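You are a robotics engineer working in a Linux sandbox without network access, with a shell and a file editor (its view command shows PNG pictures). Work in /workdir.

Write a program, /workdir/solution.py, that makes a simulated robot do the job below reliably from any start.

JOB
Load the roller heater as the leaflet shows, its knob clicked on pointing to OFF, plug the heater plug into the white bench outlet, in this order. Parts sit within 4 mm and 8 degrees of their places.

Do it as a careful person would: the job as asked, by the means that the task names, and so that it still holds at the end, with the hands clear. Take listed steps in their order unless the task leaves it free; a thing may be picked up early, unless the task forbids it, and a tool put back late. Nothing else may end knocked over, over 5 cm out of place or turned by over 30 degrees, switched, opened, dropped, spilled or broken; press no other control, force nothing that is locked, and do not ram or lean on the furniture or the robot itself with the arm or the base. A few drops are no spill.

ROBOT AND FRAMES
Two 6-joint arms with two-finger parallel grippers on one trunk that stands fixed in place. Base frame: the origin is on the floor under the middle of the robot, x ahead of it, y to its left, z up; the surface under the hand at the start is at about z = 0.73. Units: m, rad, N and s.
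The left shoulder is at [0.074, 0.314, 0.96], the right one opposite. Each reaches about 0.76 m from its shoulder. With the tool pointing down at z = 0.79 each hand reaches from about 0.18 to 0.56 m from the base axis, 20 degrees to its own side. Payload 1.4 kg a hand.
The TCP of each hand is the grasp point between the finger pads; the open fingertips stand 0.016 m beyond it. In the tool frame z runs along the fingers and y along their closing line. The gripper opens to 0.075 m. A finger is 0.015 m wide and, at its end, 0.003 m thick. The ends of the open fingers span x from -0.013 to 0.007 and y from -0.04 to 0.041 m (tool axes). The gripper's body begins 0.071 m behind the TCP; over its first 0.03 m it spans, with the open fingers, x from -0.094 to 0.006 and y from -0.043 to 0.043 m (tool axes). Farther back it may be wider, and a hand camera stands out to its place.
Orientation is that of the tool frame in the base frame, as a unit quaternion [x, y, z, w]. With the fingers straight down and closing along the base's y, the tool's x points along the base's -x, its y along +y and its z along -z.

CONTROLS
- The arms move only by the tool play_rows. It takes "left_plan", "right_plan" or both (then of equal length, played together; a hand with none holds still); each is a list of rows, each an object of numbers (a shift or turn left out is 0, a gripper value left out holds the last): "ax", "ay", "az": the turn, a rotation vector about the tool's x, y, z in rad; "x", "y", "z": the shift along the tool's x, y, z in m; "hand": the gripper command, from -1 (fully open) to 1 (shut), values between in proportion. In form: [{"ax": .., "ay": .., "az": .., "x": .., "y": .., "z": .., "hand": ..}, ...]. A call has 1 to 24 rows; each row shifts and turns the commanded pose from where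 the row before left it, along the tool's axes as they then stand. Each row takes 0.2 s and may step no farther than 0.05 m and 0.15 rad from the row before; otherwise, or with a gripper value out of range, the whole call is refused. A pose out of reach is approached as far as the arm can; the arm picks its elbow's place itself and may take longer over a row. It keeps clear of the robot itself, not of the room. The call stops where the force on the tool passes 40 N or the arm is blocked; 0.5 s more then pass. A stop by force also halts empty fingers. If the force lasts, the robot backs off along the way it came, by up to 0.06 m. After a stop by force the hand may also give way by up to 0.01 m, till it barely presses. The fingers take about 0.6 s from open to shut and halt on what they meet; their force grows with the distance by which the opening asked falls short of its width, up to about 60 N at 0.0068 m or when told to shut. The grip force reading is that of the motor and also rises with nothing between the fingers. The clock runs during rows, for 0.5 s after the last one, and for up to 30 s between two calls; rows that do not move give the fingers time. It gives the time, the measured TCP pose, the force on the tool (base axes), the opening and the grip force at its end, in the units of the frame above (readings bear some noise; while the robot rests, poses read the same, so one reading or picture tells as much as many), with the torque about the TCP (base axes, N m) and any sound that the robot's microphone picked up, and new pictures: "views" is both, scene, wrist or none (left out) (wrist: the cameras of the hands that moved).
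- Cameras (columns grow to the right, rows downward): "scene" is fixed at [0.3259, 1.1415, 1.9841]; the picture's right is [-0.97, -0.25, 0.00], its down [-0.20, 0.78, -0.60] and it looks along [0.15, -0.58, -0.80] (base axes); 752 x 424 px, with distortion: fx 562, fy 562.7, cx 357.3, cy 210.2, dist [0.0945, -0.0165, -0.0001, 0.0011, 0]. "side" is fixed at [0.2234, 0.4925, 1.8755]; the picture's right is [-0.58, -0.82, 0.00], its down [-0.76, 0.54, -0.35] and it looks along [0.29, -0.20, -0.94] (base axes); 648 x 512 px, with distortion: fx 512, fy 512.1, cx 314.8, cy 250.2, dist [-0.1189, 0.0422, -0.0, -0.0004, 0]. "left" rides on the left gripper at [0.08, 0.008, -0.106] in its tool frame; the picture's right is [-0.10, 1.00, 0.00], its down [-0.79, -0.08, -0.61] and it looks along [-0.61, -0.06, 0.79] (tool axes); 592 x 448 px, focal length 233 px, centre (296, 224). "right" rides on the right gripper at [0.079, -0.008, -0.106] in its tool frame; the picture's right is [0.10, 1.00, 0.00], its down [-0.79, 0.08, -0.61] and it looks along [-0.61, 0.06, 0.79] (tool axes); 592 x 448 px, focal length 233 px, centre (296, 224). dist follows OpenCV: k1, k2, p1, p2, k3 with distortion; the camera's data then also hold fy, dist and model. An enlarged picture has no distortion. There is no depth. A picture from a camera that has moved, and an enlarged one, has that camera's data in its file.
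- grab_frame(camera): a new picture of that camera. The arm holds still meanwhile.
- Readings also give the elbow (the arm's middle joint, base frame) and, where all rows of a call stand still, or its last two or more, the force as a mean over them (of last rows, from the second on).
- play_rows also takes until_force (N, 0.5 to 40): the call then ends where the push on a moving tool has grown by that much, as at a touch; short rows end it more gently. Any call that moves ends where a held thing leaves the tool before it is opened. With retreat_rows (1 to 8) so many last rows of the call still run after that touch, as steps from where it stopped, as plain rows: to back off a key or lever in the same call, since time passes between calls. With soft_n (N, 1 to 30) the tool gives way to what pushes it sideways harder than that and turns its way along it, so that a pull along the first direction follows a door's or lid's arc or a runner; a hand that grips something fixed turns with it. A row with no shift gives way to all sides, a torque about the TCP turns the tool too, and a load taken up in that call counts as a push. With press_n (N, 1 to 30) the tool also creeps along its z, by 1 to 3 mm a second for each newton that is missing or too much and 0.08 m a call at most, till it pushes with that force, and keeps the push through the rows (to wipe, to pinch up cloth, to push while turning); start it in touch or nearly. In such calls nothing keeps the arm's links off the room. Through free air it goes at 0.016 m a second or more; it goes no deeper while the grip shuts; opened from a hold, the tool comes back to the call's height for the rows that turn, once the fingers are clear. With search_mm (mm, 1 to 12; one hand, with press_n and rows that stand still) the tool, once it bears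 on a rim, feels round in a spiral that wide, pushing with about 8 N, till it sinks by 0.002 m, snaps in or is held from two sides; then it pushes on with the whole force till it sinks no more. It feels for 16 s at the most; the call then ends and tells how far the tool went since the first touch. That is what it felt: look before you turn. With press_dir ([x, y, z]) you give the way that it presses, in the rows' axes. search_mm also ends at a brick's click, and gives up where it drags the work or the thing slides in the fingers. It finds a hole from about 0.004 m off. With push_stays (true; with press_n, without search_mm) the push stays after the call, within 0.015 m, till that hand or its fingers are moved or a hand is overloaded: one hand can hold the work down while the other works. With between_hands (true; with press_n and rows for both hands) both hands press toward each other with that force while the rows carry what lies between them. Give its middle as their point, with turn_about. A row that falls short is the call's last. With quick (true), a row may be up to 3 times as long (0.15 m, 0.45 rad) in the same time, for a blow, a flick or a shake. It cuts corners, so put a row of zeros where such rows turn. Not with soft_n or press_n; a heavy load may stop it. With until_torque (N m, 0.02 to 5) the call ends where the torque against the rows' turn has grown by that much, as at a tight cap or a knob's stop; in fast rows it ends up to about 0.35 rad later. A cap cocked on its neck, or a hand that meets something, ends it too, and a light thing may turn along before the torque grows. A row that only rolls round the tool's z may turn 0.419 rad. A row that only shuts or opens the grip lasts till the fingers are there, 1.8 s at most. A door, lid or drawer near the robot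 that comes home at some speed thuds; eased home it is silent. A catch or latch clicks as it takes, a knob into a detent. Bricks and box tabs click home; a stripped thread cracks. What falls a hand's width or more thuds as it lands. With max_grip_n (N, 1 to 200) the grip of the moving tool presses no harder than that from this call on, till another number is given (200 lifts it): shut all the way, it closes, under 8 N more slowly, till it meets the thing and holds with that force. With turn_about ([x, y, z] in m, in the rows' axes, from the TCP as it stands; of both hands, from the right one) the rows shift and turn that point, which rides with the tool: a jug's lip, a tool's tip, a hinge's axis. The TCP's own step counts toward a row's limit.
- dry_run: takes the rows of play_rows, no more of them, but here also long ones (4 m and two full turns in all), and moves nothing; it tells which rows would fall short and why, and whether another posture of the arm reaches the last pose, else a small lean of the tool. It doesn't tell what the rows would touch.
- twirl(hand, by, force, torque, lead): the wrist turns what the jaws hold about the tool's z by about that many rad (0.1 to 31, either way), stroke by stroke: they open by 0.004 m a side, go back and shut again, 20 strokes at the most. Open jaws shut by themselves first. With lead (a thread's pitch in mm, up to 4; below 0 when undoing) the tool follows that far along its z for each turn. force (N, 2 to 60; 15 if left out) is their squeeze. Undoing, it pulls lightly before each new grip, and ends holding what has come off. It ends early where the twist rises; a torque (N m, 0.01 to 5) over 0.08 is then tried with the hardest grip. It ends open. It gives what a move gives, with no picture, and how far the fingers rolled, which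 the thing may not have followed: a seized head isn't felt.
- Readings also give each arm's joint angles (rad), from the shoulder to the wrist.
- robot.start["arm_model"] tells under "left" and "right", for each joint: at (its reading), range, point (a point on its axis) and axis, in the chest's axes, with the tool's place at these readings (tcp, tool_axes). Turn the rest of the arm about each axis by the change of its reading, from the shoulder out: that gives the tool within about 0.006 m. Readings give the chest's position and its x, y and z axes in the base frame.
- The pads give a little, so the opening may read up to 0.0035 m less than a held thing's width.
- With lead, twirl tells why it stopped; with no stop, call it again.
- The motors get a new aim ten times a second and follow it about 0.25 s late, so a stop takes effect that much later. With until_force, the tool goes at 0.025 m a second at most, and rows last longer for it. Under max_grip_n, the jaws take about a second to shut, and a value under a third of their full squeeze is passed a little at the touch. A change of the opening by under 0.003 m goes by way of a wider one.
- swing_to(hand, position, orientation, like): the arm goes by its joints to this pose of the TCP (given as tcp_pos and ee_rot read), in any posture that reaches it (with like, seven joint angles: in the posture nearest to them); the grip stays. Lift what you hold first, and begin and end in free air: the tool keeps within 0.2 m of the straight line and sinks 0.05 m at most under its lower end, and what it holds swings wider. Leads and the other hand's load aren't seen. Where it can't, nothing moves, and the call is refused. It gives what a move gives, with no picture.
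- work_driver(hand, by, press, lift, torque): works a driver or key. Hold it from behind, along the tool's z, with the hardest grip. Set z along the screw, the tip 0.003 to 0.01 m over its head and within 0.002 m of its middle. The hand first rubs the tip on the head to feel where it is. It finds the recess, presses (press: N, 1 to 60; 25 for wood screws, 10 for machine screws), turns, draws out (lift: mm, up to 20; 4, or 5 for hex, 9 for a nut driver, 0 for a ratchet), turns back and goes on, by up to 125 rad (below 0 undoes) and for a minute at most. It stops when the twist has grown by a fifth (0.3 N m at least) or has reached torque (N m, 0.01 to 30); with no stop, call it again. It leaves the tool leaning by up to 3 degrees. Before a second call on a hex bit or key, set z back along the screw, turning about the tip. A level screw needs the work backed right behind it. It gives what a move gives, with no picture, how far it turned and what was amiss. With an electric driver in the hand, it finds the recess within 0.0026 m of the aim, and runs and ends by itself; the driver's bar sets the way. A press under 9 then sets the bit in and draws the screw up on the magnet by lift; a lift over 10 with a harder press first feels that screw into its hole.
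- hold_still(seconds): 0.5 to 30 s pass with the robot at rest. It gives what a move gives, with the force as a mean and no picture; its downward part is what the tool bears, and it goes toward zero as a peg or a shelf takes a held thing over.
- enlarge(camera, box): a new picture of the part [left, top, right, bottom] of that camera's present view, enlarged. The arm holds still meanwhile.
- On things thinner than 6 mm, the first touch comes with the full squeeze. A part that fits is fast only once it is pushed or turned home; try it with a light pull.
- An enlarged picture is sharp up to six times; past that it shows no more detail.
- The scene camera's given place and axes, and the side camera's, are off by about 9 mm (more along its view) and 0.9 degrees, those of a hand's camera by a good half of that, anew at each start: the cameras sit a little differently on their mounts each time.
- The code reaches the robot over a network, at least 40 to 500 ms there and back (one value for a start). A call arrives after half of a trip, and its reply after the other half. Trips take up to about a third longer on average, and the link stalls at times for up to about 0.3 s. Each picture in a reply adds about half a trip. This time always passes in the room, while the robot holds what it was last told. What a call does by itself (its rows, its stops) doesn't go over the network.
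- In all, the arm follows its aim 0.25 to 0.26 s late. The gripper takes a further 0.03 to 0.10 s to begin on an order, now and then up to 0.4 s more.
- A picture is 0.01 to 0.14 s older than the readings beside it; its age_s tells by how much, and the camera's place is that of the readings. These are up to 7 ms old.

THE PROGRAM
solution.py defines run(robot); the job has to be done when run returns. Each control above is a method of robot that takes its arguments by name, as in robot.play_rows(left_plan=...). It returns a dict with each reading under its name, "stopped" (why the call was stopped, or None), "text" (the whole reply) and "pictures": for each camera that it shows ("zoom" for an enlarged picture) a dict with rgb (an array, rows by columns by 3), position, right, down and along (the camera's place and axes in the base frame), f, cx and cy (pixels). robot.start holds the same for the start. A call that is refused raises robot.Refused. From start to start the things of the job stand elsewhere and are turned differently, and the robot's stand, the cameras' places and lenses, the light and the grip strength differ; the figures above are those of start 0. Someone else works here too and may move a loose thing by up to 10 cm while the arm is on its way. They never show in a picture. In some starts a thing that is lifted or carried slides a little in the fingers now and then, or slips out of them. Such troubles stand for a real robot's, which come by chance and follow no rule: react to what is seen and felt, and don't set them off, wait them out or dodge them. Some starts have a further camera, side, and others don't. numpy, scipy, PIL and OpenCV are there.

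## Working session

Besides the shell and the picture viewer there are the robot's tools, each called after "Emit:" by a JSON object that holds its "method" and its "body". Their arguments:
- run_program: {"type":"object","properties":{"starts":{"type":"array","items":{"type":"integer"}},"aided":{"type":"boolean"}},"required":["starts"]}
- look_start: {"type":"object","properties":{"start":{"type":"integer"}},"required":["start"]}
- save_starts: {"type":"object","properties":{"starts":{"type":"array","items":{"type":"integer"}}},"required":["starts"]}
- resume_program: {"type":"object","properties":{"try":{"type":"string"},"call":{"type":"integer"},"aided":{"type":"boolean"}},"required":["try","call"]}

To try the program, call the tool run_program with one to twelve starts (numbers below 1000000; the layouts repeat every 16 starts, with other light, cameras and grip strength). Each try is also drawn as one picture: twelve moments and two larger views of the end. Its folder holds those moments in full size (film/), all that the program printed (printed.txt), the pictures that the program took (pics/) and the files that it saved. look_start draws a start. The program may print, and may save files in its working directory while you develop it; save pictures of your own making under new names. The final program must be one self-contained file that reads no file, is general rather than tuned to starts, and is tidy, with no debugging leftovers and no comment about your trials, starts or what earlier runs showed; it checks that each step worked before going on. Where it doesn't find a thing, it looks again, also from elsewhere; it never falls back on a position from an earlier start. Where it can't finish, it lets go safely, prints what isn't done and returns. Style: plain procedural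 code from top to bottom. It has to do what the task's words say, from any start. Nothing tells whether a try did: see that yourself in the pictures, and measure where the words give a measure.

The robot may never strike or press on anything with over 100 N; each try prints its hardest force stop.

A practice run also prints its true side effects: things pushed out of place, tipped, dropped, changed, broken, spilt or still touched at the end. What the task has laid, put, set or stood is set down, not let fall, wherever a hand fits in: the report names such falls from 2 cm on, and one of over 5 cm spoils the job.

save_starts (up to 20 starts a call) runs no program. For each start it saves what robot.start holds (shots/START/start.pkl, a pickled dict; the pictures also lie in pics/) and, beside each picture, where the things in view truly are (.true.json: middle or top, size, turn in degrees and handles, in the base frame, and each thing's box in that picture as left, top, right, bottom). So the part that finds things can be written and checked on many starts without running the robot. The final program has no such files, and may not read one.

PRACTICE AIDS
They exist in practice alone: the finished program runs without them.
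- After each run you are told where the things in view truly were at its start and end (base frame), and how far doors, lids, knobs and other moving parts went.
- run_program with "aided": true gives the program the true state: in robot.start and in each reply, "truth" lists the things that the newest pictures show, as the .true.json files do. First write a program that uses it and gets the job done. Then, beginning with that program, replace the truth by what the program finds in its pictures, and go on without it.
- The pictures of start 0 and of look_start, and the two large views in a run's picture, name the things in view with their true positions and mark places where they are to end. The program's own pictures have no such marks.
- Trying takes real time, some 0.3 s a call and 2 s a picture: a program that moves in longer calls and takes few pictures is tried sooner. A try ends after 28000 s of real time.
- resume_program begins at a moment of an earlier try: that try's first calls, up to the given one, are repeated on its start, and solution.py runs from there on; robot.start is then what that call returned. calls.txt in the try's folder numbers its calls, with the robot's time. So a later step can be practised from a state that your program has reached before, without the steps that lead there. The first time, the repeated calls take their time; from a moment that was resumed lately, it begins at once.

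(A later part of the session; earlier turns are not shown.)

Emit:
{"method": "run_program", "body": {"starts": [401,403,406,408,410,411,412,413,414,404,402,407]}}

```text
start 401: the program ran to its end; ended at 901 s after 495 calls; force stops 0; side effects: none; picture: runs/038_start401/film.png
truly, at the start (base frame, m): large heated roller middle [0.33, 0.051, 0.761], turned 64.0 degrees; large heated roller middle [0.377, -0.134, 0.761], turned 84.0 degrees; large heated roller middle [0.713, 0.347, 0.761], turned -117.0 degrees; large heated roller middle [0.297, -0.083, 0.761], turned -55.0 degrees; medium heated roller middle [0.513, -0.08, 0.761], turned -48.0 degrees; medium heated roller middle [0.737, 0.131, 0.761], turned 143.0 degrees; medium heated roller middle [0.447, 0.154, 0.761], turned -94.0 degrees; medium heated roller middle [0.389, 0.265, 0.761], turned -14.0 degrees; small heated roller middle [0.367, 0.118, 0.761], turned 38.0 degrees; small heated roller middle [0.517, 0.13, 0.761], turned 170.0 degrees; small heated roller middle [0.441, 0.387, 0.761], turned 1.0 degrees; small heated roller middle [0.494, 0.025, 0.761], turned -97.0 degrees; small heated roller middle [0.356, 0.313, 0.761], turned 96.0 degrees; roller pin pot middle [0.408, 0.491, 0.752], turned -127.0 degrees; clear roller cover middle [0.621, 0.697, 0.779], turned -93.0 degrees; heat knob middle [0.457, 0.444, 0.739], turned 51.0 degrees
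truly, at the end (base frame, m): large heated roller middle [0.638, 0.353, 0.803], turned 86.0 degrees; large heated roller middle [0.658, 0.461, 0.803], turned 133.0 degrees; large heated roller middle [0.628, 0.298, 0.803], turned -119.0 degrees; large heated roller middle [0.648, 0.407, 0.803], turned -7.0 degrees; medium heated roller middle [0.605, 0.471, 0.803], turned -19.0 degrees; medium heated roller middle [0.595, 0.416, 0.803], turned 141.0 degrees; medium heated roller middle [0.585, 0.362, 0.803], turned -85.0 degrees; medium heated roller middle [0.576, 0.308, 0.803], turned 4.0 degrees; small heated roller middle [0.544, 0.397, 0.803], turned 58.0 degrees; small heated roller middle [0.552, 0.44, 0.803], turned 179.0 degrees; small heated roller middle [0.536, 0.355, 0.803], turned -19.0 degrees; small heated roller middle [0.559, 0.483, 0.803], turned -79.0 degrees; small heated roller middle [0.529, 0.313, 0.803], turned 95.0 degrees; roller pin pot middle [0.612, 0.232, 0.774], turned -138.0 degrees; clear roller cover middle [0.596, 0.388, 0.815], turned -100.0 degrees; heat knob middle [0.524, 0.248, 0.775], turned -101.0 degrees
The heater is loaded and plugged in.

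start 403: the program ran to its end; ended at 824 s after 464 calls; force stops 0; side effects: none; picture: runs/038_start403/film.png
truly, at the start (base frame, m): large heated roller middle [0.35, 0.126, 0.761], turned -117.0 degrees; large heated roller middle [0.405, 0.067, 0.761], turned 56.0 degrees; large heated roller middle [0.37, 0.195, 0.761], turned 131.0 degrees; large heated roller middle [0.287, -0.008, 0.761], turned 176.0 degrees; medium heated roller middle [0.395, -0.063, 0.761], turned 141.0 degrees; medium heated roller middle [0.379, 0.439, 0.761], turned 35.0 degrees; medium heated roller middle [0.324, -0.092, 0.761], turned -119.0 degrees; medium heated roller middle [0.469, 0.021, 0.761], turned -147.0 degrees; small heated roller middle [0.476, -0.219, 0.761], turned 164.0 degrees; small heated roller middle [0.335, 0.039, 0.761], turned 67.0 degrees; small heated roller middle [0.344, 0.261, 0.761], turned 77.0 degrees; small heated roller middle [0.264, 0.054, 0.761], turned -21.0 degrees; small heated roller middle [0.428, -0.007, 0.761], turned -108.0 degrees; roller pin pot middle [0.423, 0.714, 0.752], turned -158.0 degrees; clear roller cover middle [0.576, 0.754, 0.779], turned 135.0 degrees; heat knob middle [0.523, 0.553, 0.739], turned -62.0 degrees
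truly, at the end (base frame, m): large heated roller middle [0.603, 0.317, 0.803], turned -39.0 degrees; large heated roller middle [0.613, 0.371, 0.803], turned 135.0 degrees; large heated roller middle [0.593, 0.263, 0.803], turned 160.0 degrees; large heated roller middle [0.623, 0.425, 0.803], turned -75.0 degrees; medium heated roller middle [0.56, 0.381, 0.803], turned 170.0 degrees; medium heated roller middle [0.54, 0.273, 0.803], turned 14.0 degrees; medium heated roller middle [0.57, 0.435, 0.803], turned -70.0 degrees; medium heated roller middle [0.55, 0.327, 0.803], turned -158.0 degrees; small heated roller middle [0.524, 0.447, 0.803], turned -156.0 degrees; small heated roller middle [0.501, 0.32, 0.803], turned 96.0 degrees; small heated roller middle [0.494, 0.278, 0.803], turned 106.0 degrees; small heated roller middle [0.509, 0.362, 0.803], turned 37.0 degrees; small heated roller middle [0.517, 0.405, 0.803], turned -80.0 degrees; roller pin pot middle [0.577, 0.196, 0.774], turned 171.0 degrees; clear roller cover middle [0.559, 0.353, 0.815], turned 80.0 degrees; heat knob middle [0.488, 0.213, 0.775], turned -100.0 degrees
The heater is loaded and plugged in.

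start 406: the program ran to its end; ended at 1047 s after 496 calls; force stops 0; side effects: none; picture: runs/038_start406/film.png
truly, at the start (base frame, m): large heated roller middle [0.401, -0.078, 0.761], turned -87.0 degrees; large heated roller middle [0.379, -0.211, 0.761], turned -6.0 degrees; large heated roller middle [0.436, 0.313, 0.761], turned 99.0 degrees; large heated roller middle [0.427, -0.288, 0.761], turned -38.0 degrees; medium heated roller middle [0.522, -0.032, 0.761], turned -27.0 degrees; medium heated roller middle [0.396, 0.187, 0.761], turned 124.0 degrees; medium heated roller middle [0.46, -0.137, 0.761], turned 66.0 degrees; medium heated roller middle [0.322, -0.138, 0.761], turned -36.0 degrees; small heated roller middle [0.523, -0.114, 0.761], turned -20.0 degrees; small heated roller middle [0.695, 0.02, 0.761], turned -124.0 degrees; small heated roller middle [0.484, -0.208, 0.761], turned 125.0 degrees; small heated roller middle [0.445, 0.039, 0.761], turned -169.0 degrees; small heated roller middle [0.573, -0.285, 0.761], turned 35.0 degrees; roller pin pot middle [0.512, 0.431, 0.752], turned 147.0 degrees; clear roller cover middle [0.646, 0.557, 0.779], turned -98.0 degrees; heat knob middle [0.461, 0.384, 0.739], turned -126.0 degrees
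truly, at the end (base frame, m): large heated roller middle [0.638, 0.211, 0.803], turned -57.0 degrees; large heated roller middle [0.648, 0.265, 0.803], turned 32.0 degrees; large heated roller middle [0.628, 0.157, 0.803], turned 88.0 degrees; large heated roller middle [0.658, 0.319, 0.803], turned 11.0 degrees; medium heated roller middle [0.585, 0.221, 0.803], turned 2.0 degrees; medium heated roller middle [0.575, 0.167, 0.803], turned 134.0 degrees; medium heated roller middle [0.595, 0.275, 0.803], turned 106.0 degrees; medium heated roller middle [0.605, 0.329, 0.803], turned 14.0 degrees; small heated roller middle [0.536, 0.214, 0.803], turned -1.0 degrees; small heated roller middle [0.551, 0.299, 0.803], turned -145.0 degrees; small heated roller middle [0.544, 0.256, 0.803], turned 155.0 degrees; small heated roller middle [0.529, 0.172, 0.803], turned -150.0 degrees; small heated roller middle [0.559, 0.341, 0.803], turned 104.0 degrees; roller pin pot middle [0.612, 0.09, 0.774], turned 136.0 degrees; clear roller cover middle [0.595, 0.247, 0.815], turned -100.0 degrees; heat knob middle [0.524, 0.107, 0.775], turned -100.0 degrees
The heater is loaded and plugged in.

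start 408: the program ran to its end; ended at 1070 s after 530 calls; force stops 0; side effects: none; picture: runs/038_start408/film.png
truly, at the start (base frame, m): large heated roller middle [0.459, 0.346, 0.761], turned 177.0 degrees; large heated roller middle [0.402, 0.06, 0.761], turned 6.0 degrees; large heated roller middle [0.687, 0.092, 0.761], turned 43.0 degrees; large heated roller middle [0.511, 0.048, 0.761], turned -140.0 degrees; medium heated roller middle [0.685, -0.169, 0.761], turned 67.0 degrees; medium heated roller middle [0.39, -0.086, 0.761], turned 54.0 degrees; medium heated roller middle [0.361, -0.156, 0.761], turned -59.0 degrees; medium heated roller middle [0.505, 0.417, 0.761], turned -25.0 degrees; small heated roller middle [0.481, -0.036, 0.761], turned -66.0 degrees; small heated roller middle [0.423, 0.127, 0.761], turned -8.0 degrees; small heated roller middle [0.388, 0.258, 0.761], turned 16.0 degrees; small heated roller middle [0.44, -0.198, 0.761], turned -159.0 degrees; small heated roller middle [0.436, 0.229, 0.761], turned -37.0 degrees; roller pin pot middle [0.457, 0.454, 0.752], turned 116.0 degrees; clear roller cover middle [0.568, 0.66, 0.779], turned -92.0 degrees; heat knob middle [0.385, 0.362, 0.739], turned 123.0 degrees
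truly, at the end (base frame, m): large heated roller middle [0.629, 0.228, 0.803], turned 159.0 degrees; large heated roller middle [0.638, 0.282, 0.803], turned 15.0 degrees; large heated roller middle [0.659, 0.39, 0.803], turned 19.0 degrees; large heated roller middle [0.648, 0.336, 0.803], turned -131.0 degrees; medium heated roller middle [0.605, 0.4, 0.803], turned 130.0 degrees; medium heated roller middle [0.586, 0.291, 0.803], turned 94.0 degrees; medium heated roller middle [0.595, 0.346, 0.803], turned -9.0 degrees; medium heated roller middle [0.575, 0.238, 0.803], turned -25.0 degrees; small heated roller middle [0.552, 0.369, 0.803], turned -37.0 degrees; small heated roller middle [0.544, 0.327, 0.803], turned 11.0 degrees; small heated roller middle [0.528, 0.242, 0.803], turned 18.0 degrees; small heated roller middle [0.559, 0.412, 0.803], turned -120.0 degrees; small heated roller middle [0.537, 0.285, 0.803], turned -39.0 degrees; roller pin pot middle [0.612, 0.162, 0.774], turned 105.0 degrees; clear roller cover middle [0.594, 0.318, 0.815], turned -100.0 degrees; heat knob middle [0.524, 0.177, 0.775], turned -101.0 degrees
The heater is loaded and plugged in.

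start 410: the program ran to its end; ended at 1064 s after 544 calls; force stops 0; side effects: none; picture: runs/038_start410/film.png
truly, at the start (base frame, m): large heated roller middle [0.361, -0.018, 0.761], turned -80.0 degrees; large heated roller middle [0.679, -0.143, 0.761], turned -29.0 degrees; large heated roller middle [0.513, 0.138, 0.761], turned -86.0 degrees; large heated roller middle [0.29, -0.078, 0.761], turned 144.0 degrees; medium heated roller middle [0.365, -0.157, 0.761], turned 72.0 degrees; medium heated roller middle [0.739, 0.278, 0.761], turned 134.0 degrees; medium heated roller middle [0.404, 0.309, 0.761], turned 17.0 degrees; medium heated roller middle [0.413, 0.233, 0.761], turned -7.0 degrees; small heated roller middle [0.461, 0.075, 0.761], turned 6.0 degrees; small heated roller middle [0.292, 0.066, 0.761], turned -112.0 degrees; small heated roller middle [0.488, -0.088, 0.761], turned -100.0 degrees; small heated roller middle [0.456, -0.017, 0.761], turned -102.0 degrees; small heated roller middle [0.466, 0.172, 0.761], turned -158.0 degrees; roller pin pot middle [0.391, 0.478, 0.752], turned -118.0 degrees; clear roller cover middle [0.585, 0.77, 0.779], turned -98.0 degrees; heat knob middle [0.416, 0.409, 0.739], turned -53.0 degrees
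truly, at the end (base frame, m): large heated roller middle [0.638, 0.353, 0.803], turned -41.0 degrees; large heated roller middle [0.659, 0.461, 0.803], turned 32.0 degrees; large heated roller middle [0.628, 0.299, 0.803], turned -66.0 degrees; large heated roller middle [0.648, 0.407, 0.803], turned -159.0 degrees; medium heated roller middle [0.605, 0.471, 0.803], turned 140.0 degrees; medium heated roller middle [0.596, 0.416, 0.803], turned 143.0 degrees; medium heated roller middle [0.576, 0.308, 0.803], turned 6.0 degrees; medium heated roller middle [0.586, 0.362, 0.803], turned -7.0 degrees; small heated roller middle [0.537, 0.356, 0.803], turned 26.0 degrees; small heated roller middle [0.544, 0.398, 0.803], turned -61.0 degrees; small heated roller middle [0.559, 0.482, 0.803], turned -70.0 degrees; small heated roller middle [0.552, 0.44, 0.803], turned -72.0 degrees; small heated roller middle [0.528, 0.313, 0.803], turned -139.0 degrees; roller pin pot middle [0.612, 0.232, 0.774], turned -127.0 degrees; clear roller cover middle [0.595, 0.388, 0.815], turned 80.0 degrees; heat knob middle [0.524, 0.248, 0.775], turned -100.0 degrees
The heater is loaded and plugged in.

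start 411: the program ran to its end; ended at 901 s after 494 calls; force stops 0; side effects: none; picture: runs/038_start411/film.png
truly, at the start (base frame, m): large heated roller middle [0.585, -0.285, 0.761], turned 70.0 degrees; large heated roller middle [0.501, -0.248, 0.761], turned -162.0 degrees; large heated roller middle [0.455, -0.016, 0.761], turned 27.0 degrees; large heated roller middle [0.395, -0.05, 0.761], turned 134.0 degrees; medium heated roller middle [0.403, 0.028, 0.761], turned -86.0 degrees; medium heated roller middle [0.534, 0.002, 0.761], turned 134.0 degrees; medium heated roller middle [0.445, -0.097, 0.761], turned 117.0 degrees; medium heated roller middle [0.479, 0.349, 0.761], turned -47.0 degrees; small heated roller middle [0.405, 0.318, 0.761], turned 3.0 degrees; small heated roller middle [0.427, 0.12, 0.761], turned -100.0 degrees; small heated roller middle [0.36, 0.107, 0.761], turned 112.0 degrees; small heated roller middle [0.337, -0.078, 0.761], turned -58.0 degrees; small heated roller middle [0.377, -0.169, 0.761], turned 17.0 degrees; roller pin pot middle [0.424, 0.47, 0.752], turned 93.0 degrees; clear roller cover middle [0.625, 0.566, 0.779], turned -131.0 degrees; heat knob middle [0.394, 0.193, 0.739], turned -31.0 degrees
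truly, at the end (base frame, m): large heated roller middle [0.658, 0.32, 0.803], turned 87.0 degrees; large heated roller middle [0.649, 0.265, 0.803], turned -133.0 degrees; large heated roller middle [0.629, 0.157, 0.803], turned 73.0 degrees; large heated roller middle [0.638, 0.211, 0.803], turned 173.0 degrees; medium heated roller middle [0.585, 0.221, 0.803], turned -67.0 degrees; medium heated roller middle [0.596, 0.275, 0.803], turned 153.0 degrees; medium heated roller middle [0.605, 0.33, 0.803], turned 157.0 degrees; medium heated roller middle [0.575, 0.167, 0.803], turned -68.0 degrees; small heated roller middle [0.528, 0.172, 0.803], turned -9.0 degrees; small heated roller middle [0.536, 0.214, 0.803], turned -92.0 degrees; small heated roller middle [0.544, 0.257, 0.803], turned 122.0 degrees; small heated roller middle [0.552, 0.298, 0.803], turned -20.0 degrees; small heated roller middle [0.56, 0.341, 0.803], turned 64.0 degrees; roller pin pot middle [0.612, 0.09, 0.774], turned 82.0 degrees; clear roller cover middle [0.594, 0.247, 0.815], turned -100.0 degrees; heat knob middle [0.524, 0.107, 0.775], turned -101.0 degrees
The heater is loaded and plugged in.

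start 412: the program ran to its end; ended at 994 s after 508 calls; force stops 0; side effects: none; picture: runs/038_start412/film.png
truly, at the start (base frame, m): large heated roller middle [0.397, 0.197, 0.761], turned 118.0 degrees; large heated roller middle [0.382, -0.221, 0.761], turned 163.0 degrees; large heated roller middle [0.654, -0.176, 0.761], turned 82.0 degrees; large heated roller middle [0.486, 0.053, 0.761], turned -37.0 degrees; medium heated roller middle [0.465, -0.048, 0.761], turned 175.0 degrees; medium heated roller middle [0.45, 0.323, 0.761], turned -20.0 degrees; medium heated roller middle [0.418, -0.159, 0.761], turned 130.0 degrees; medium heated roller middle [0.338, 0.042, 0.761], turned -148.0 degrees; small heated roller middle [0.501, -0.084, 0.761], turned 122.0 degrees; small heated roller middle [0.553, -0.211, 0.761], turned -104.0 degrees; small heated roller middle [0.386, 0.085, 0.761], turned -38.0 degrees; small heated roller middle [0.525, -0.137, 0.761], turned 140.0 degrees; small heated roller middle [0.385, -0.121, 0.761], turned 140.0 degrees; roller pin pot middle [0.423, 0.493, 0.752], turned 139.0 degrees; clear roller cover middle [0.584, 0.652, 0.779], turned 59.0 degrees; heat knob middle [0.428, 0.389, 0.739], turned 61.0 degrees
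truly, at the end (base frame, m): large heated roller middle [0.629, 0.228, 0.803], turned 128.0 degrees; large heated roller middle [0.648, 0.336, 0.803], turned -148.0 degrees; large heated roller middle [0.659, 0.39, 0.803], turned 131.0 degrees; large heated roller middle [0.638, 0.282, 0.803], turned -27.0 degrees; medium heated roller middle [0.595, 0.346, 0.803], turned -156.0 degrees; medium heated roller middle [0.576, 0.237, 0.803], turned -30.0 degrees; medium heated roller middle [0.606, 0.4, 0.803], turned 170.0 degrees; medium heated roller middle [0.586, 0.292, 0.803], turned -118.0 degrees; small heated roller middle [0.537, 0.284, 0.803], turned 151.0 degrees; small heated roller middle [0.581, 0.409, 0.803], turned -64.0 degrees; small heated roller middle [0.528, 0.243, 0.803], turned -17.0 degrees; small heated roller middle [0.551, 0.369, 0.803], turned 170.0 degrees; small heated roller middle [0.544, 0.327, 0.803], turned 170.0 degrees; roller pin pot middle [0.612, 0.161, 0.774], turned 119.0 degrees; clear roller cover middle [0.594, 0.318, 0.815], turned -100.0 degrees; heat knob middle [0.524, 0.177, 0.775], turned -101.0 degrees
The heater is loaded and plugged in.

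start 413: the program ran to its end; ended at 1073 s after 525 calls; force stops 0; side effects: none; picture: runs/038_start413/film.png
truly, at the start (base frame, m): large heated roller middle [0.399, -0.228, 0.761], turned 25.0 degrees; large heated roller middle [0.277, 0.124, 0.761], turned 84.0 degrees; large heated roller middle [0.368, 0.398, 0.761], turned 83.0 degrees; large heated roller middle [0.324, -0.054, 0.761], turned 33.0 degrees; medium heated roller middle [0.346, 0.102, 0.761], turned 68.0 degrees; medium heated roller middle [0.351, 0.01, 0.761], turned -66.0 degrees; medium heated roller middle [0.254, -0.023, 0.761], turned 68.0 degrees; medium heated roller middle [0.318, 0.328, 0.761], turned 161.0 degrees; small heated roller middle [0.44, 0.042, 0.761], turned 75.0 degrees; small heated roller middle [0.397, -0.06, 0.761], turned 16.0 degrees; small heated roller middle [0.318, -0.168, 0.761], turned -160.0 degrees; small heated roller middle [0.295, 0.051, 0.761], turned -148.0 degrees; small heated roller middle [0.523, -0.19, 0.761], turned -30.0 degrees; roller pin pot middle [0.391, 0.48, 0.752], turned -175.0 degrees; clear roller cover middle [0.577, 0.608, 0.779], turned -100.0 degrees; heat knob middle [0.407, 0.743, 0.739], turned -56.0 degrees
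truly, at the end (base frame, m): large heated roller middle [0.587, 0.39, 0.803], turned -175.0 degrees; large heated roller middle [0.568, 0.282, 0.803], turned -175.0 degrees; large heated roller middle [0.558, 0.227, 0.803], turned 54.0 degrees; large heated roller middle [0.577, 0.336, 0.803], turned 155.0 degrees; medium heated roller middle [0.514, 0.292, 0.803], turned 90.0 degrees; medium heated roller middle [0.524, 0.346, 0.803], turned -21.0 degrees; medium heated roller middle [0.535, 0.4, 0.803], turned 130.0 degrees; medium heated roller middle [0.504, 0.238, 0.803], turned -168.0 degrees; small heated roller middle [0.458, 0.242, 0.803], turned 96.0 degrees; small heated roller middle [0.473, 0.327, 0.803], turned 63.0 degrees; small heated roller middle [0.481, 0.37, 0.803], turned -99.0 degrees; small heated roller middle [0.466, 0.285, 0.803], turned -107.0 degrees; small heated roller middle [0.489, 0.412, 0.803], turned 11.0 degrees; roller pin pot middle [0.542, 0.161, 0.774], turned 166.0 degrees; clear roller cover middle [0.524, 0.317, 0.815], turned -100.0 degrees; heat knob middle [0.453, 0.177, 0.775], turned -99.0 degrees
The heater is loaded and plugged in.

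start 414: the program ran to its end; ended at 1082 s after 545 calls; force stops 0; side effects: hr lid on the floor; picture: runs/038_start414/film.png
truly, at the start (base frame, m): large heated roller middle [0.449, -0.087, 0.761], turned -82.0 degrees; large heated roller middle [0.399, 0.068, 0.761], turned -102.0 degrees; large heated roller middle [0.441, 0.253, 0.761], turned -166.0 degrees; large heated roller middle [0.481, -0.173, 0.761], turned -21.0 degrees; medium heated roller middle [0.388, -0.284, 0.761], turned 45.0 degrees; medium heated roller middle [0.363, -0.062, 0.761], turned 136.0 degrees; medium heated roller middle [0.32, -0.17, 0.761], turned -4.0 degrees; medium heated roller middle [0.781, 0.141, 0.761], turned 104.0 degrees; small heated roller middle [0.395, -0.209, 0.761], turned 153.0 degrees; small heated roller middle [0.495, 0.062, 0.761], turned -77.0 degrees; small heated roller middle [0.598, -0.291, 0.761], turned 57.0 degrees; small heated roller middle [0.388, -0.113, 0.761], turned -109.0 degrees; small heated roller middle [0.402, 0.164, 0.761], turned -126.0 degrees; roller pin pot middle [0.457, 0.365, 0.752], turned 82.0 degrees; clear roller cover middle [0.605, 0.566, 0.779], turned -127.0 degrees; heat knob middle [0.44, 0.474, 0.739], turned 53.0 degrees
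truly, at the end (base frame, m): large heated roller middle [0.649, 0.265, 0.803], turned -50.0 degrees; large heated roller middle [0.638, 0.211, 0.803], turned -93.0 degrees; large heated roller middle [0.628, 0.157, 0.803], turned -165.0 degrees; large heated roller middle [0.659, 0.319, 0.803], turned 17.0 degrees; medium heated roller middle [0.605, 0.329, 0.803], turned 103.0 degrees; medium heated roller middle [0.585, 0.221, 0.803], turned 164.0 degrees; medium heated roller middle [0.595, 0.275, 0.803], turned 45.0 degrees; medium heated roller middle [0.575, 0.166, 0.803], turned 97.0 degrees; small heated roller middle [0.551, 0.299, 0.803], turned -168.0 degrees; small heated roller middle [0.537, 0.214, 0.803], turned -18.0 degrees; small heated roller middle [0.56, 0.341, 0.803], turned 135.0 degrees; small heated roller middle [0.544, 0.256, 0.803], turned -70.0 degrees; small heated roller middle [0.528, 0.172, 0.803], turned -118.0 degrees; roller pin pot middle [0.613, 0.091, 0.774], turned 81.0 degrees; clear roller cover middle [0.019, 0.596, 0.049], turned -103.0 degrees; heat knob middle [0.524, 0.107, 0.775], turned -101.0 degrees
Not in place: cover, plug

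start 404: the program ran to its end; ended at 911 s after 502 calls; force stops 0; side effects: none; picture: runs/038_start404/film.png
truly, at the start (base frame, m): large heated roller middle [0.375, 0.026, 0.761], turned -83.0 degrees; large heated roller middle [0.445, -0.233, 0.761], turned -51.0 degrees; large heated roller middle [0.312, -0.118, 0.761], turned -77.0 degrees; large heated roller middle [0.462, -0.085, 0.761], turned 112.0 degrees; medium heated roller middle [0.437, 0.097, 0.761], turned 95.0 degrees; medium heated roller middle [0.513, 0.07, 0.761], turned -110.0 degrees; medium heated roller middle [0.764, 0.182, 0.761], turned 42.0 degrees; medium heated roller middle [0.455, 0.228, 0.761], turned 167.0 degrees; small heated roller middle [0.444, 0.339, 0.761], turned -112.0 degrees; small heated roller middle [0.367, 0.136, 0.761], turned -93.0 degrees; small heated roller middle [0.496, -0.033, 0.761], turned 26.0 degrees; small heated roller middle [0.61, -0.225, 0.761], turned 69.0 degrees; small heated roller middle [0.485, -0.173, 0.761], turned 75.0 degrees; roller pin pot middle [0.455, 0.437, 0.752], turned -82.0 degrees; clear roller cover middle [0.647, 0.623, 0.779], turned -100.0 degrees; heat knob middle [0.434, 0.583, 0.739], turned 161.0 degrees
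truly, at the end (base frame, m): large heated roller middle [0.629, 0.228, 0.803], turned -54.0 degrees; large heated roller middle [0.658, 0.39, 0.803], turned -22.0 degrees; large heated roller middle [0.649, 0.336, 0.803], turned -40.0 degrees; large heated roller middle [0.638, 0.282, 0.803], turned 121.0 degrees; medium heated roller middle [0.595, 0.346, 0.803], turned 113.0 degrees; medium heated roller middle [0.606, 0.4, 0.803], turned -91.0 degrees; medium heated roller middle [0.576, 0.237, 0.803], turned -52.0 degrees; medium heated roller middle [0.585, 0.292, 0.803], turned 166.0 degrees; small heated roller middle [0.529, 0.243, 0.803], turned -121.0 degrees; small heated roller middle [0.537, 0.285, 0.803], turned -76.0 degrees; small heated roller middle [0.544, 0.327, 0.803], turned 56.0 degrees; small heated roller middle [0.56, 0.412, 0.803], turned 126.0 degrees; small heated roller middle [0.552, 0.369, 0.803], turned 104.0 degrees; roller pin pot middle [0.613, 0.161, 0.774], turned -93.0 degrees; clear roller cover middle [0.596, 0.318, 0.815], turned -100.0 degrees; heat knob middle [0.524, 0.177, 0.775], turned -101.0 degrees
The heater is loaded and plugged in.

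start 402: the program ran to its end; ended at 948 s after 497 calls; force stops 0; side effects: hr medium on the floor; picture: runs/038_start402/film.png
truly, at the start (base frame, m): large heated roller middle [0.442, -0.094, 0.761], turned -117.0 degrees; large heated roller middle [0.344, 0.052, 0.761], turned -35.0 degrees; large heated roller middle [0.403, 0.113, 0.761], turned 99.0 degrees; large heated roller middle [0.461, -0.193, 0.761], turned -52.0 degrees; medium heated roller middle [0.359, -0.028, 0.761], turned 80.0 degrees; medium heated roller middle [0.507, -0.013, 0.761], turned 134.0 degrees; medium heated roller middle [0.632, -0.248, 0.761], turned 97.0 degrees; medium heated roller middle [0.395, 0.379, 0.761], turned -28.0 degrees; small heated roller middle [0.413, -0.28, 0.761], turned -171.0 degrees; small heated roller middle [0.34, -0.106, 0.761], turned 141.0 degrees; small heated roller middle [0.354, -0.178, 0.761], turned 53.0 degrees; small heated roller middle [0.431, 0.199, 0.761], turned 62.0 degrees; small heated roller middle [0.305, -0.133, 0.761], turned -156.0 degrees; roller pin pot middle [0.483, 0.654, 0.752], turned -117.0 degrees; clear roller cover middle [0.632, 0.551, 0.779], turned -104.0 degrees; heat knob middle [0.471, 0.447, 0.739], turned 125.0 degrees
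truly, at the end (base frame, m): large heated roller middle [0.648, 0.266, 0.803], turned -90.0 degrees; large heated roller middle [0.638, 0.211, 0.803], turned -26.0 degrees; large heated roller middle [0.628, 0.157, 0.803], turned 118.0 degrees; large heated roller middle [0.658, 0.32, 0.803], turned -23.0 degrees; medium heated roller middle [0.339, 0.266, 0.014], turned -121.0 degrees; medium heated roller middle [0.586, 0.221, 0.803], turned 159.0 degrees; medium heated roller middle [0.595, 0.275, 0.803], turned 171.0 degrees; medium heated roller middle [0.575, 0.167, 0.803], turned -48.0 degrees; small heated roller middle [0.413, -0.28, 0.761], turned -171.0 degrees; small heated roller middle [0.34, -0.106, 0.761], turned 141.0 degrees; small heated roller middle [0.354, -0.178, 0.761], turned 53.0 degrees; small heated roller middle [0.431, 0.199, 0.761], turned 62.0 degrees; small heated roller middle [0.305, -0.133, 0.761], turned -156.0 degrees; roller pin pot middle [0.483, 0.654, 0.752], turned -117.0 degrees; clear roller cover middle [0.632, 0.551, 0.779], turned -104.0 degrees; heat knob middle [0.471, 0.447, 0.739], turned 125.0 degrees
Not in place: medium roller, small roller, small roller, small roller, small roller, small roller, knob, pot, cover, plug

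start 407: the program ran to its end; ended at 1126 s after 563 calls; force stops 0; side effects: none; picture: runs/038_start407/film.png
truly, at the start (base frame, m): large heated roller middle [0.378, 0.239, 0.761], turned 96.0 degrees; large heated roller middle [0.397, 0.166, 0.761], turned 124.0 degrees; large heated roller middle [0.518, 0.016, 0.761], turned 27.0 degrees; large heated roller middle [0.502, -0.215, 0.761], turned 153.0 degrees; medium heated roller middle [0.378, 0.073, 0.761], turned -1.0 degrees; medium heated roller middle [0.432, 0.043, 0.761], turned -63.0 degrees; medium heated roller middle [0.419, -0.099, 0.761], turned 129.0 degrees; medium heated roller middle [0.441, 0.42, 0.761], turned -33.0 degrees; small heated roller middle [0.423, -0.186, 0.761], turned 52.0 degrees; small heated roller middle [0.484, -0.087, 0.761], turned 170.0 degrees; small heated roller middle [0.465, -0.008, 0.761], turned -65.0 degrees; small heated roller middle [0.424, -0.033, 0.761], turned 118.0 degrees; small heated roller middle [0.384, -0.262, 0.761], turned -89.0 degrees; roller pin pot middle [0.574, 0.446, 0.752], turned -94.0 degrees; clear roller cover middle [0.651, 0.64, 0.779], turned -83.0 degrees; heat knob middle [0.484, 0.378, 0.739], turned -112.0 degrees
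truly, at the end (base frame, m): large heated roller middle [0.628, 0.157, 0.803], turned 94.0 degrees; large heated roller middle [0.638, 0.212, 0.803], turned 122.0 degrees; large heated roller middle [0.648, 0.266, 0.803], turned 25.0 degrees; large heated roller middle [0.658, 0.32, 0.803], turned 161.0 degrees; medium heated roller middle [0.585, 0.221, 0.803], turned 25.0 degrees; medium heated roller middle [0.595, 0.275, 0.803], turned -44.0 degrees; medium heated roller middle [0.605, 0.329, 0.803], turned 172.0 degrees; medium heated roller middle [0.575, 0.167, 0.803], turned -65.0 degrees; small heated roller middle [0.544, 0.256, 0.803], turned 90.0 degrees; small heated roller middle [0.536, 0.214, 0.803], turned -171.0 degrees; small heated roller middle [0.528, 0.172, 0.803], turned -82.0 degrees; small heated roller middle [0.56, 0.341, 0.803], turned -10.0 degrees; small heated roller middle [0.552, 0.299, 0.803], turned -56.0 degrees; roller pin pot middle [0.611, 0.09, 0.774], turned -95.0 degrees; clear roller cover middle [0.595, 0.247, 0.815], turned -100.0 degrees; heat knob middle [0.524, 0.107, 0.775], turned -100.0 degrees
The heater is loaded and plugged in.
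```

```bash
cd /workdir && python summ.py 038_start412 all | cut -c1-200; python summ.py 038_start414 | cut -c1-200 | head -40; python summ.py 038_start402 | cut -c1-200 | head -30
```

```text
== runs/038_start412 ['993.5', '#508', 'c103'] {'hover': (20, 0.55), 'load': (20, 0.56), 'heater': (32, 0.62), 'sits': (16, 0.63), 'over': (2, 0.53), 'outlet': (1, 0.92), 'plugged': (1, 0.71)} relays 
   676.4 #353 small: hover 0.6458 [-10.99 11.07 -0.06]
   680.2 #356 small: hover 0.5484 [ 1.88 -1.2 0.02]
   700.8 #366 small: load 0.5588 [-0.14 1.02 1.79 1.23 38.19 -2.12] 23.2
   709.7 #371 small: lower -0.001 [ 6.25 1.73 6.82 5.32 -29.1 1.75] [ 0.6 -0.4 1.5]
   751.2 #393 knob: text: heard: snap
   751.2 #393 knob: pushed 7 [-0.18 1.12 -1.8 3.47 -8.84 1.43] [-1.5 0. 7.3]
   898.3 #468 plug: load 0.597 [ -1.21 1.77 -0.93 -16.88 -9.95 -8.4 ] 25.6
   948.2 #492 plug: pushed 6 [ -0.35 0.63 7.08 3.53 -14.37 -3.72] [-2.9 0.3 4. ]
   955.4 #494 plug: pushed 16 [ 0.56 0.31 4.77 0.18 -30.17 -3.89] [-2.5 2.3 2.1]
   962.2 #496 plug: pushed 18 [ 0.55 0.78 4.96 -0.65 -33.14 0.78] [-2.2 0.7 1.2]
   970.3 #498 plug: pushed 22 [ 0.47 0.22 3.76 2.5 -37.34 0.55] [-2. 0.7 2.2]
   979.7 #500 plug: pushed 26 [ 0.25 -0.27 -1.5 -1.82 -46.65 7.1 ] [-2. 2. 1.6]
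   985.3 #505 plug: plugged 0.7126 0.1687
== runs/038_start414 ['1081.7', '#545', 'c138'] {'hover': (19, 0.17), 'load': (18, 0.55), 'heater': (31, 0.65), 'sits': (15, 0.71)} relays 3 feel 1
   153.7 #85 : search ['medium'] left (0.38, 0.08) 25
   184.4 #89 : relay -7.948 left (array([0.41, 0.3 , 0.73]), array([-0., -0., 1.]))
   184.4 #89 medium: approach left medium [778.71 134.46 730. ] -7.948 70.9997
   223.0 #101 medium: load 0.55 [ 2.6 -0.22 1.08 -2.06 20.78 4.43] 28.5
   239.6 #109 large: hover 0.1739 [ 5.89 17.59 -0.14]
   328.5 #156 large: load 0.7451 [ 4.89 -0.42 8.68 5.28 -32.03 -4.52] 36.3
   736.3 #364 small: lower 0.0335 [ 8.08 0.74 49.29 1.26 -40.61 0.96] [-0.2 -0.2 4.3]
   749.5 #373 small: lower -0.001 [ 0.05 0.79 6.75 1.73 1.59 -0.7 ] [0.3 0.1 1.6]
   790.6 #394 knob: text: heard: snap
   790.6 #394 knob: pushed 7 [-0.13 0.67 -1.78 -2.5 1.16 -1.68] [-3.6 1.2 5.7]
   857.5 #427 cover: text: heard: thud, thud | stopped in row 19 (left hand): the held thing left the tool; the commanded pose is now the measured one
   857.5 #427 cover: lost left cover 0.0 [0.43 0.44 0.9 ]
   857.5 #427 cover: search ['cover'] left [0.43 0.44] 0
== runs/038_start402 ['947.8', '#497', 'c126'] {'hover': (10, 0.08), 'load': (10, 0.58), 'heater': (16, 0.63), 'sits': (7, 0.79)} relays 1 feel 0
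   214.1 #108 large: hover 0.0806 [ 1.54 -6.97 5.73]
   341.2 #182 large: lower 0.0335 [-1.07 1.11 40.83 1.33 -6.73 -5.7 ] [-0.5 -0.1 0.4]
   401.0 #216 medium: text: heard: thud, thud | stopped in row 12 (left hand): the held thing left the tool; the commanded pose is now the measured one
   401.0 #216 medium: lost left medium 0.0 [0.42 0.01 0.92]
   401.0 #216 medium: search ['medium', 'small'] left [0.42 0.01] 0
   736.3 #383 medium: load 0.5814 [ 0.77 -0.06 -3.87 -3.89 2.58 2.63] 27.7
   745.7 #390 medium: search ['medium'] left (0.38, 0.08) 25
```

```bash
cd /workdir && awk '{n=substr($2,2)+0} n>=410 && n<=430' runs/038_start414/log.txt | cut -c1-220; echo; awk '{n=substr($2,2)+0} n>=205 && n<=220' runs/038_start402/log.txt | cut -c1-220; echo; awk '{n=substr($2,2)+0} n>=350 && n<=380' runs/038_start412/log.txt | cut -c1-220; grep -l " lost " runs/*/log.txt
```

```text
 822.9 #410 c110 settle left 0 [-1.33  0.45 -2.01  9.34 -0.24  6.69]
 824.7 #411 c110 settle left 1 [-1.43  0.79 -1.65  4.23  5.69  1.86]
 826.4 #412 c110 settle left 2 [ 1.24 -0.57  2.61  0.29 -0.79  2.85]
 828.2 #413 c110 settle left 3 [ 0.91 -0.72  0.6  -3.57 -1.06 -3.78]
 829.7 #414 c110 lower 0.001 [-0.25  0.13  1.85  1.7   0.82  2.82] [ 1.3  0.3 -0.5]
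 830.9 #415 c110 lower -0.001 [-0.2   0.09  1.26  1.71  0.83  2.56] [-0.3  1.8  1.5]
 835.3 #419 c110 heater 0.6977 [-0.2   0.55  0.43 -0.03  1.51 -0.11]
 835.3 #419 c110 sits 0.7105 [ 1.77  0.29  0.51  0.09 -3.41 -0.26]
 835.3 #419 c110 load_part cover -7.2315
 835.3 #419 c113 relay -1.9527 left (array([0.43, 0.44, 0.73]), array([-0., -0.,  1.]))
 835.3 #419 c113 approach left cover [614.56 563.2  730.  ] -1.9527 39.9881
 844.9 #422 c113 hover 0.9583 [-3.14 -1.25 -0.63]
 848.9 #424 c113 settle left 0 [-4.05  0.25 -4.3   0.74 13.03  1.83]
 850.6 #425 c113 settle left 1 [-0.82  1.29  0.66  3.39  3.3   0.53]
 852.3 #426 c113 grip 15.5 15.4 [ 0.85 -0.54 -2.15  0.55 -1.34 -0.28]
 852.3 #426 c113 tool_for -0.1515
 857.5 #427 c114   text: heard: thud, thud | stopped in row 19 (left hand): the held thing left the tool; the commanded pose is now the measured one
 857.5 #427 c114 lost left cover 0.0 [0.43 0.44 0.9 ]
 857.5 #427 c114 resync left stopped in row 19 (left hand): the held thing left the tool; the commanded pose is now the measured one [0.3 0.9 0.2]
 857.5 #427 c114 search ['cover'] left [0.43 0.44] 0
 860.3 #428 c114 renew [ 0.3  -2.04  1.13  4.4  -4.9  -1.01]
 861.2 #429 c114 renewed [-0.09 -0.94  0.93  4.4  -4.9  -1.01]

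 381.6 #207 c50 heater 0.7661 [-0.18 -0.79  0.19  0.54  2.07 -2.74]
 381.6 #207 c50 sits 0.8548 [-0.57  0.08  0.82 -0.28  0.15  0.03]
 381.6 #207 c51 load_part medium -1.0227
 381.6 #207 c52 approach left medium [357.77 -26.59 730.  ] -1.0227 33.9429
 388.7 #210 c53 hover 0.9839 [-1.47 -1.42  0.22]
 393.0 #212 c53 settle left 0 [ 0.06 -0.22 -2.34  2.14  4.48 -1.54]
 394.7 #213 c53 settle left 1 [-0.42  0.58 -3.41  6.39  9.45 -0.95]
 396.4 #214 c53 settle left 2 [ 1.75 -0.4   0.24  1.38 -2.02  1.7 ]
 397.9 #215 c53 grip 29.2 29.6 [-2.16  0.46 -1.33  0.66  5.24 -3.72]
 397.9 #215 c53 tool_for -1.0896
 401.0 #216 c53   text: heard: thud, thud | stopped in row 12 (left hand): the held thing left the tool; the commanded pose is now the measured one
 401.0 #216 c53 lost left medium 0.0 [0.42 0.01 0.92]
 401.0 #216 c53 resync left stopped in row 12 (left hand): the held thing left the tool; the commanded pose is now the measured one [-2.   0.  -0.6]
 401.0 #216 c53 search ['medium', 'small'] left [0.42 0.01] 0
 403.1 #217 c53 renew [  1.81   2.78   2.48 -12.04   0.04  -0.87]
 404.0 #218 c53 renewed [  1.62   1.28   2.48 -10.76  -2.47  -0.71]
 405.3 #220 c53 search ['medium'] left [0.42 0.01] 40

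 676.4 #353 c86 hover 0.6458 [-10.99  11.07  -0.06]
 676.4 #353 c87 approach left small [ 537.01 -196.78  730.  ] -1.8784 57.8794
 680.2 #356 c87 hover 0.5484 [ 1.88 -1.2   0.02]
 684.2 #358 c88 settle left 0 [ 0.72 -0.81 -3.93  3.78  9.99  3.94]
 685.9 #359 c88 settle left 1 [-1.32  1.35 -3.65  5.1   8.23  2.19]
 687.6 #360 c88 settle left 2 [-0.41  0.57 -1.83 -1.27  1.5   2.78]
 689.3 #361 c88 settle left 3 [ 0.6  -1.04  2.69 -3.09 -0.38 -0.56]
 691.0 #362 c88 grip 23.2 23.6 [ 0.04  0.75 -2.31  2.38 -1.2   2.03]
 691.0 #362 c88 tool_for -1.3666
 700.8 #366 c88 load 0.5588 [-0.14  1.02  1.79  1.23 38.19 -2.12] 23.2
 700.8 #366 c88 heater 0.913 [ 0.39 -0.17  0.61 -1.29 -0.12 -2.38]
 702.7 #367 c88 settle left 0 [-1.12  0.67 -0.88 -3.41  7.33  5.32]
 704.4 #368 c88 settle left 1 [-0.83 -0.23 -1.47 -4.82  9.2   4.23]
 706.1 #369 c88 settle left 2 [ 0.11  0.02  0.18  4.32  1.22 -3.31]
 707.6 #370 c88 lower 0.0335 [  4.34   1.    39.01   1.52 -20.98   0.27] [ 1.3 -0.5  0.6]
 709.7 #371 c88 lower -0.001 [  6.25   1.73   6.82   5.32 -29.1    1.75] [ 0.6 -0.4  1.5]
 715.2 #376 c88 heater 0.9286 [-1.88  0.99  1.53 -0.01 -0.67 -0.5 ]
 715.2 #376 c88 sits 0.6346 [-0.23  0.44 -0.21 -0.34 -2.45  0.02]
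 715.2 #376 c88 load_part knob -1.295
 715.2 #376 c89 approach left knob [423.4  392.24 730.  ] -1.295 19.9975
 724.0 #380 c89 hover 1.0 [-0.31  0.79 -0.74]
runs/036_start322/log.txt
runs/036_start327/log.txt
runs/037_start322/log.txt
runs/037_start327/log.txt
runs/038_start402/log.txt
runs/038_start407/log.txt
runs/038_start414/log.txt
```

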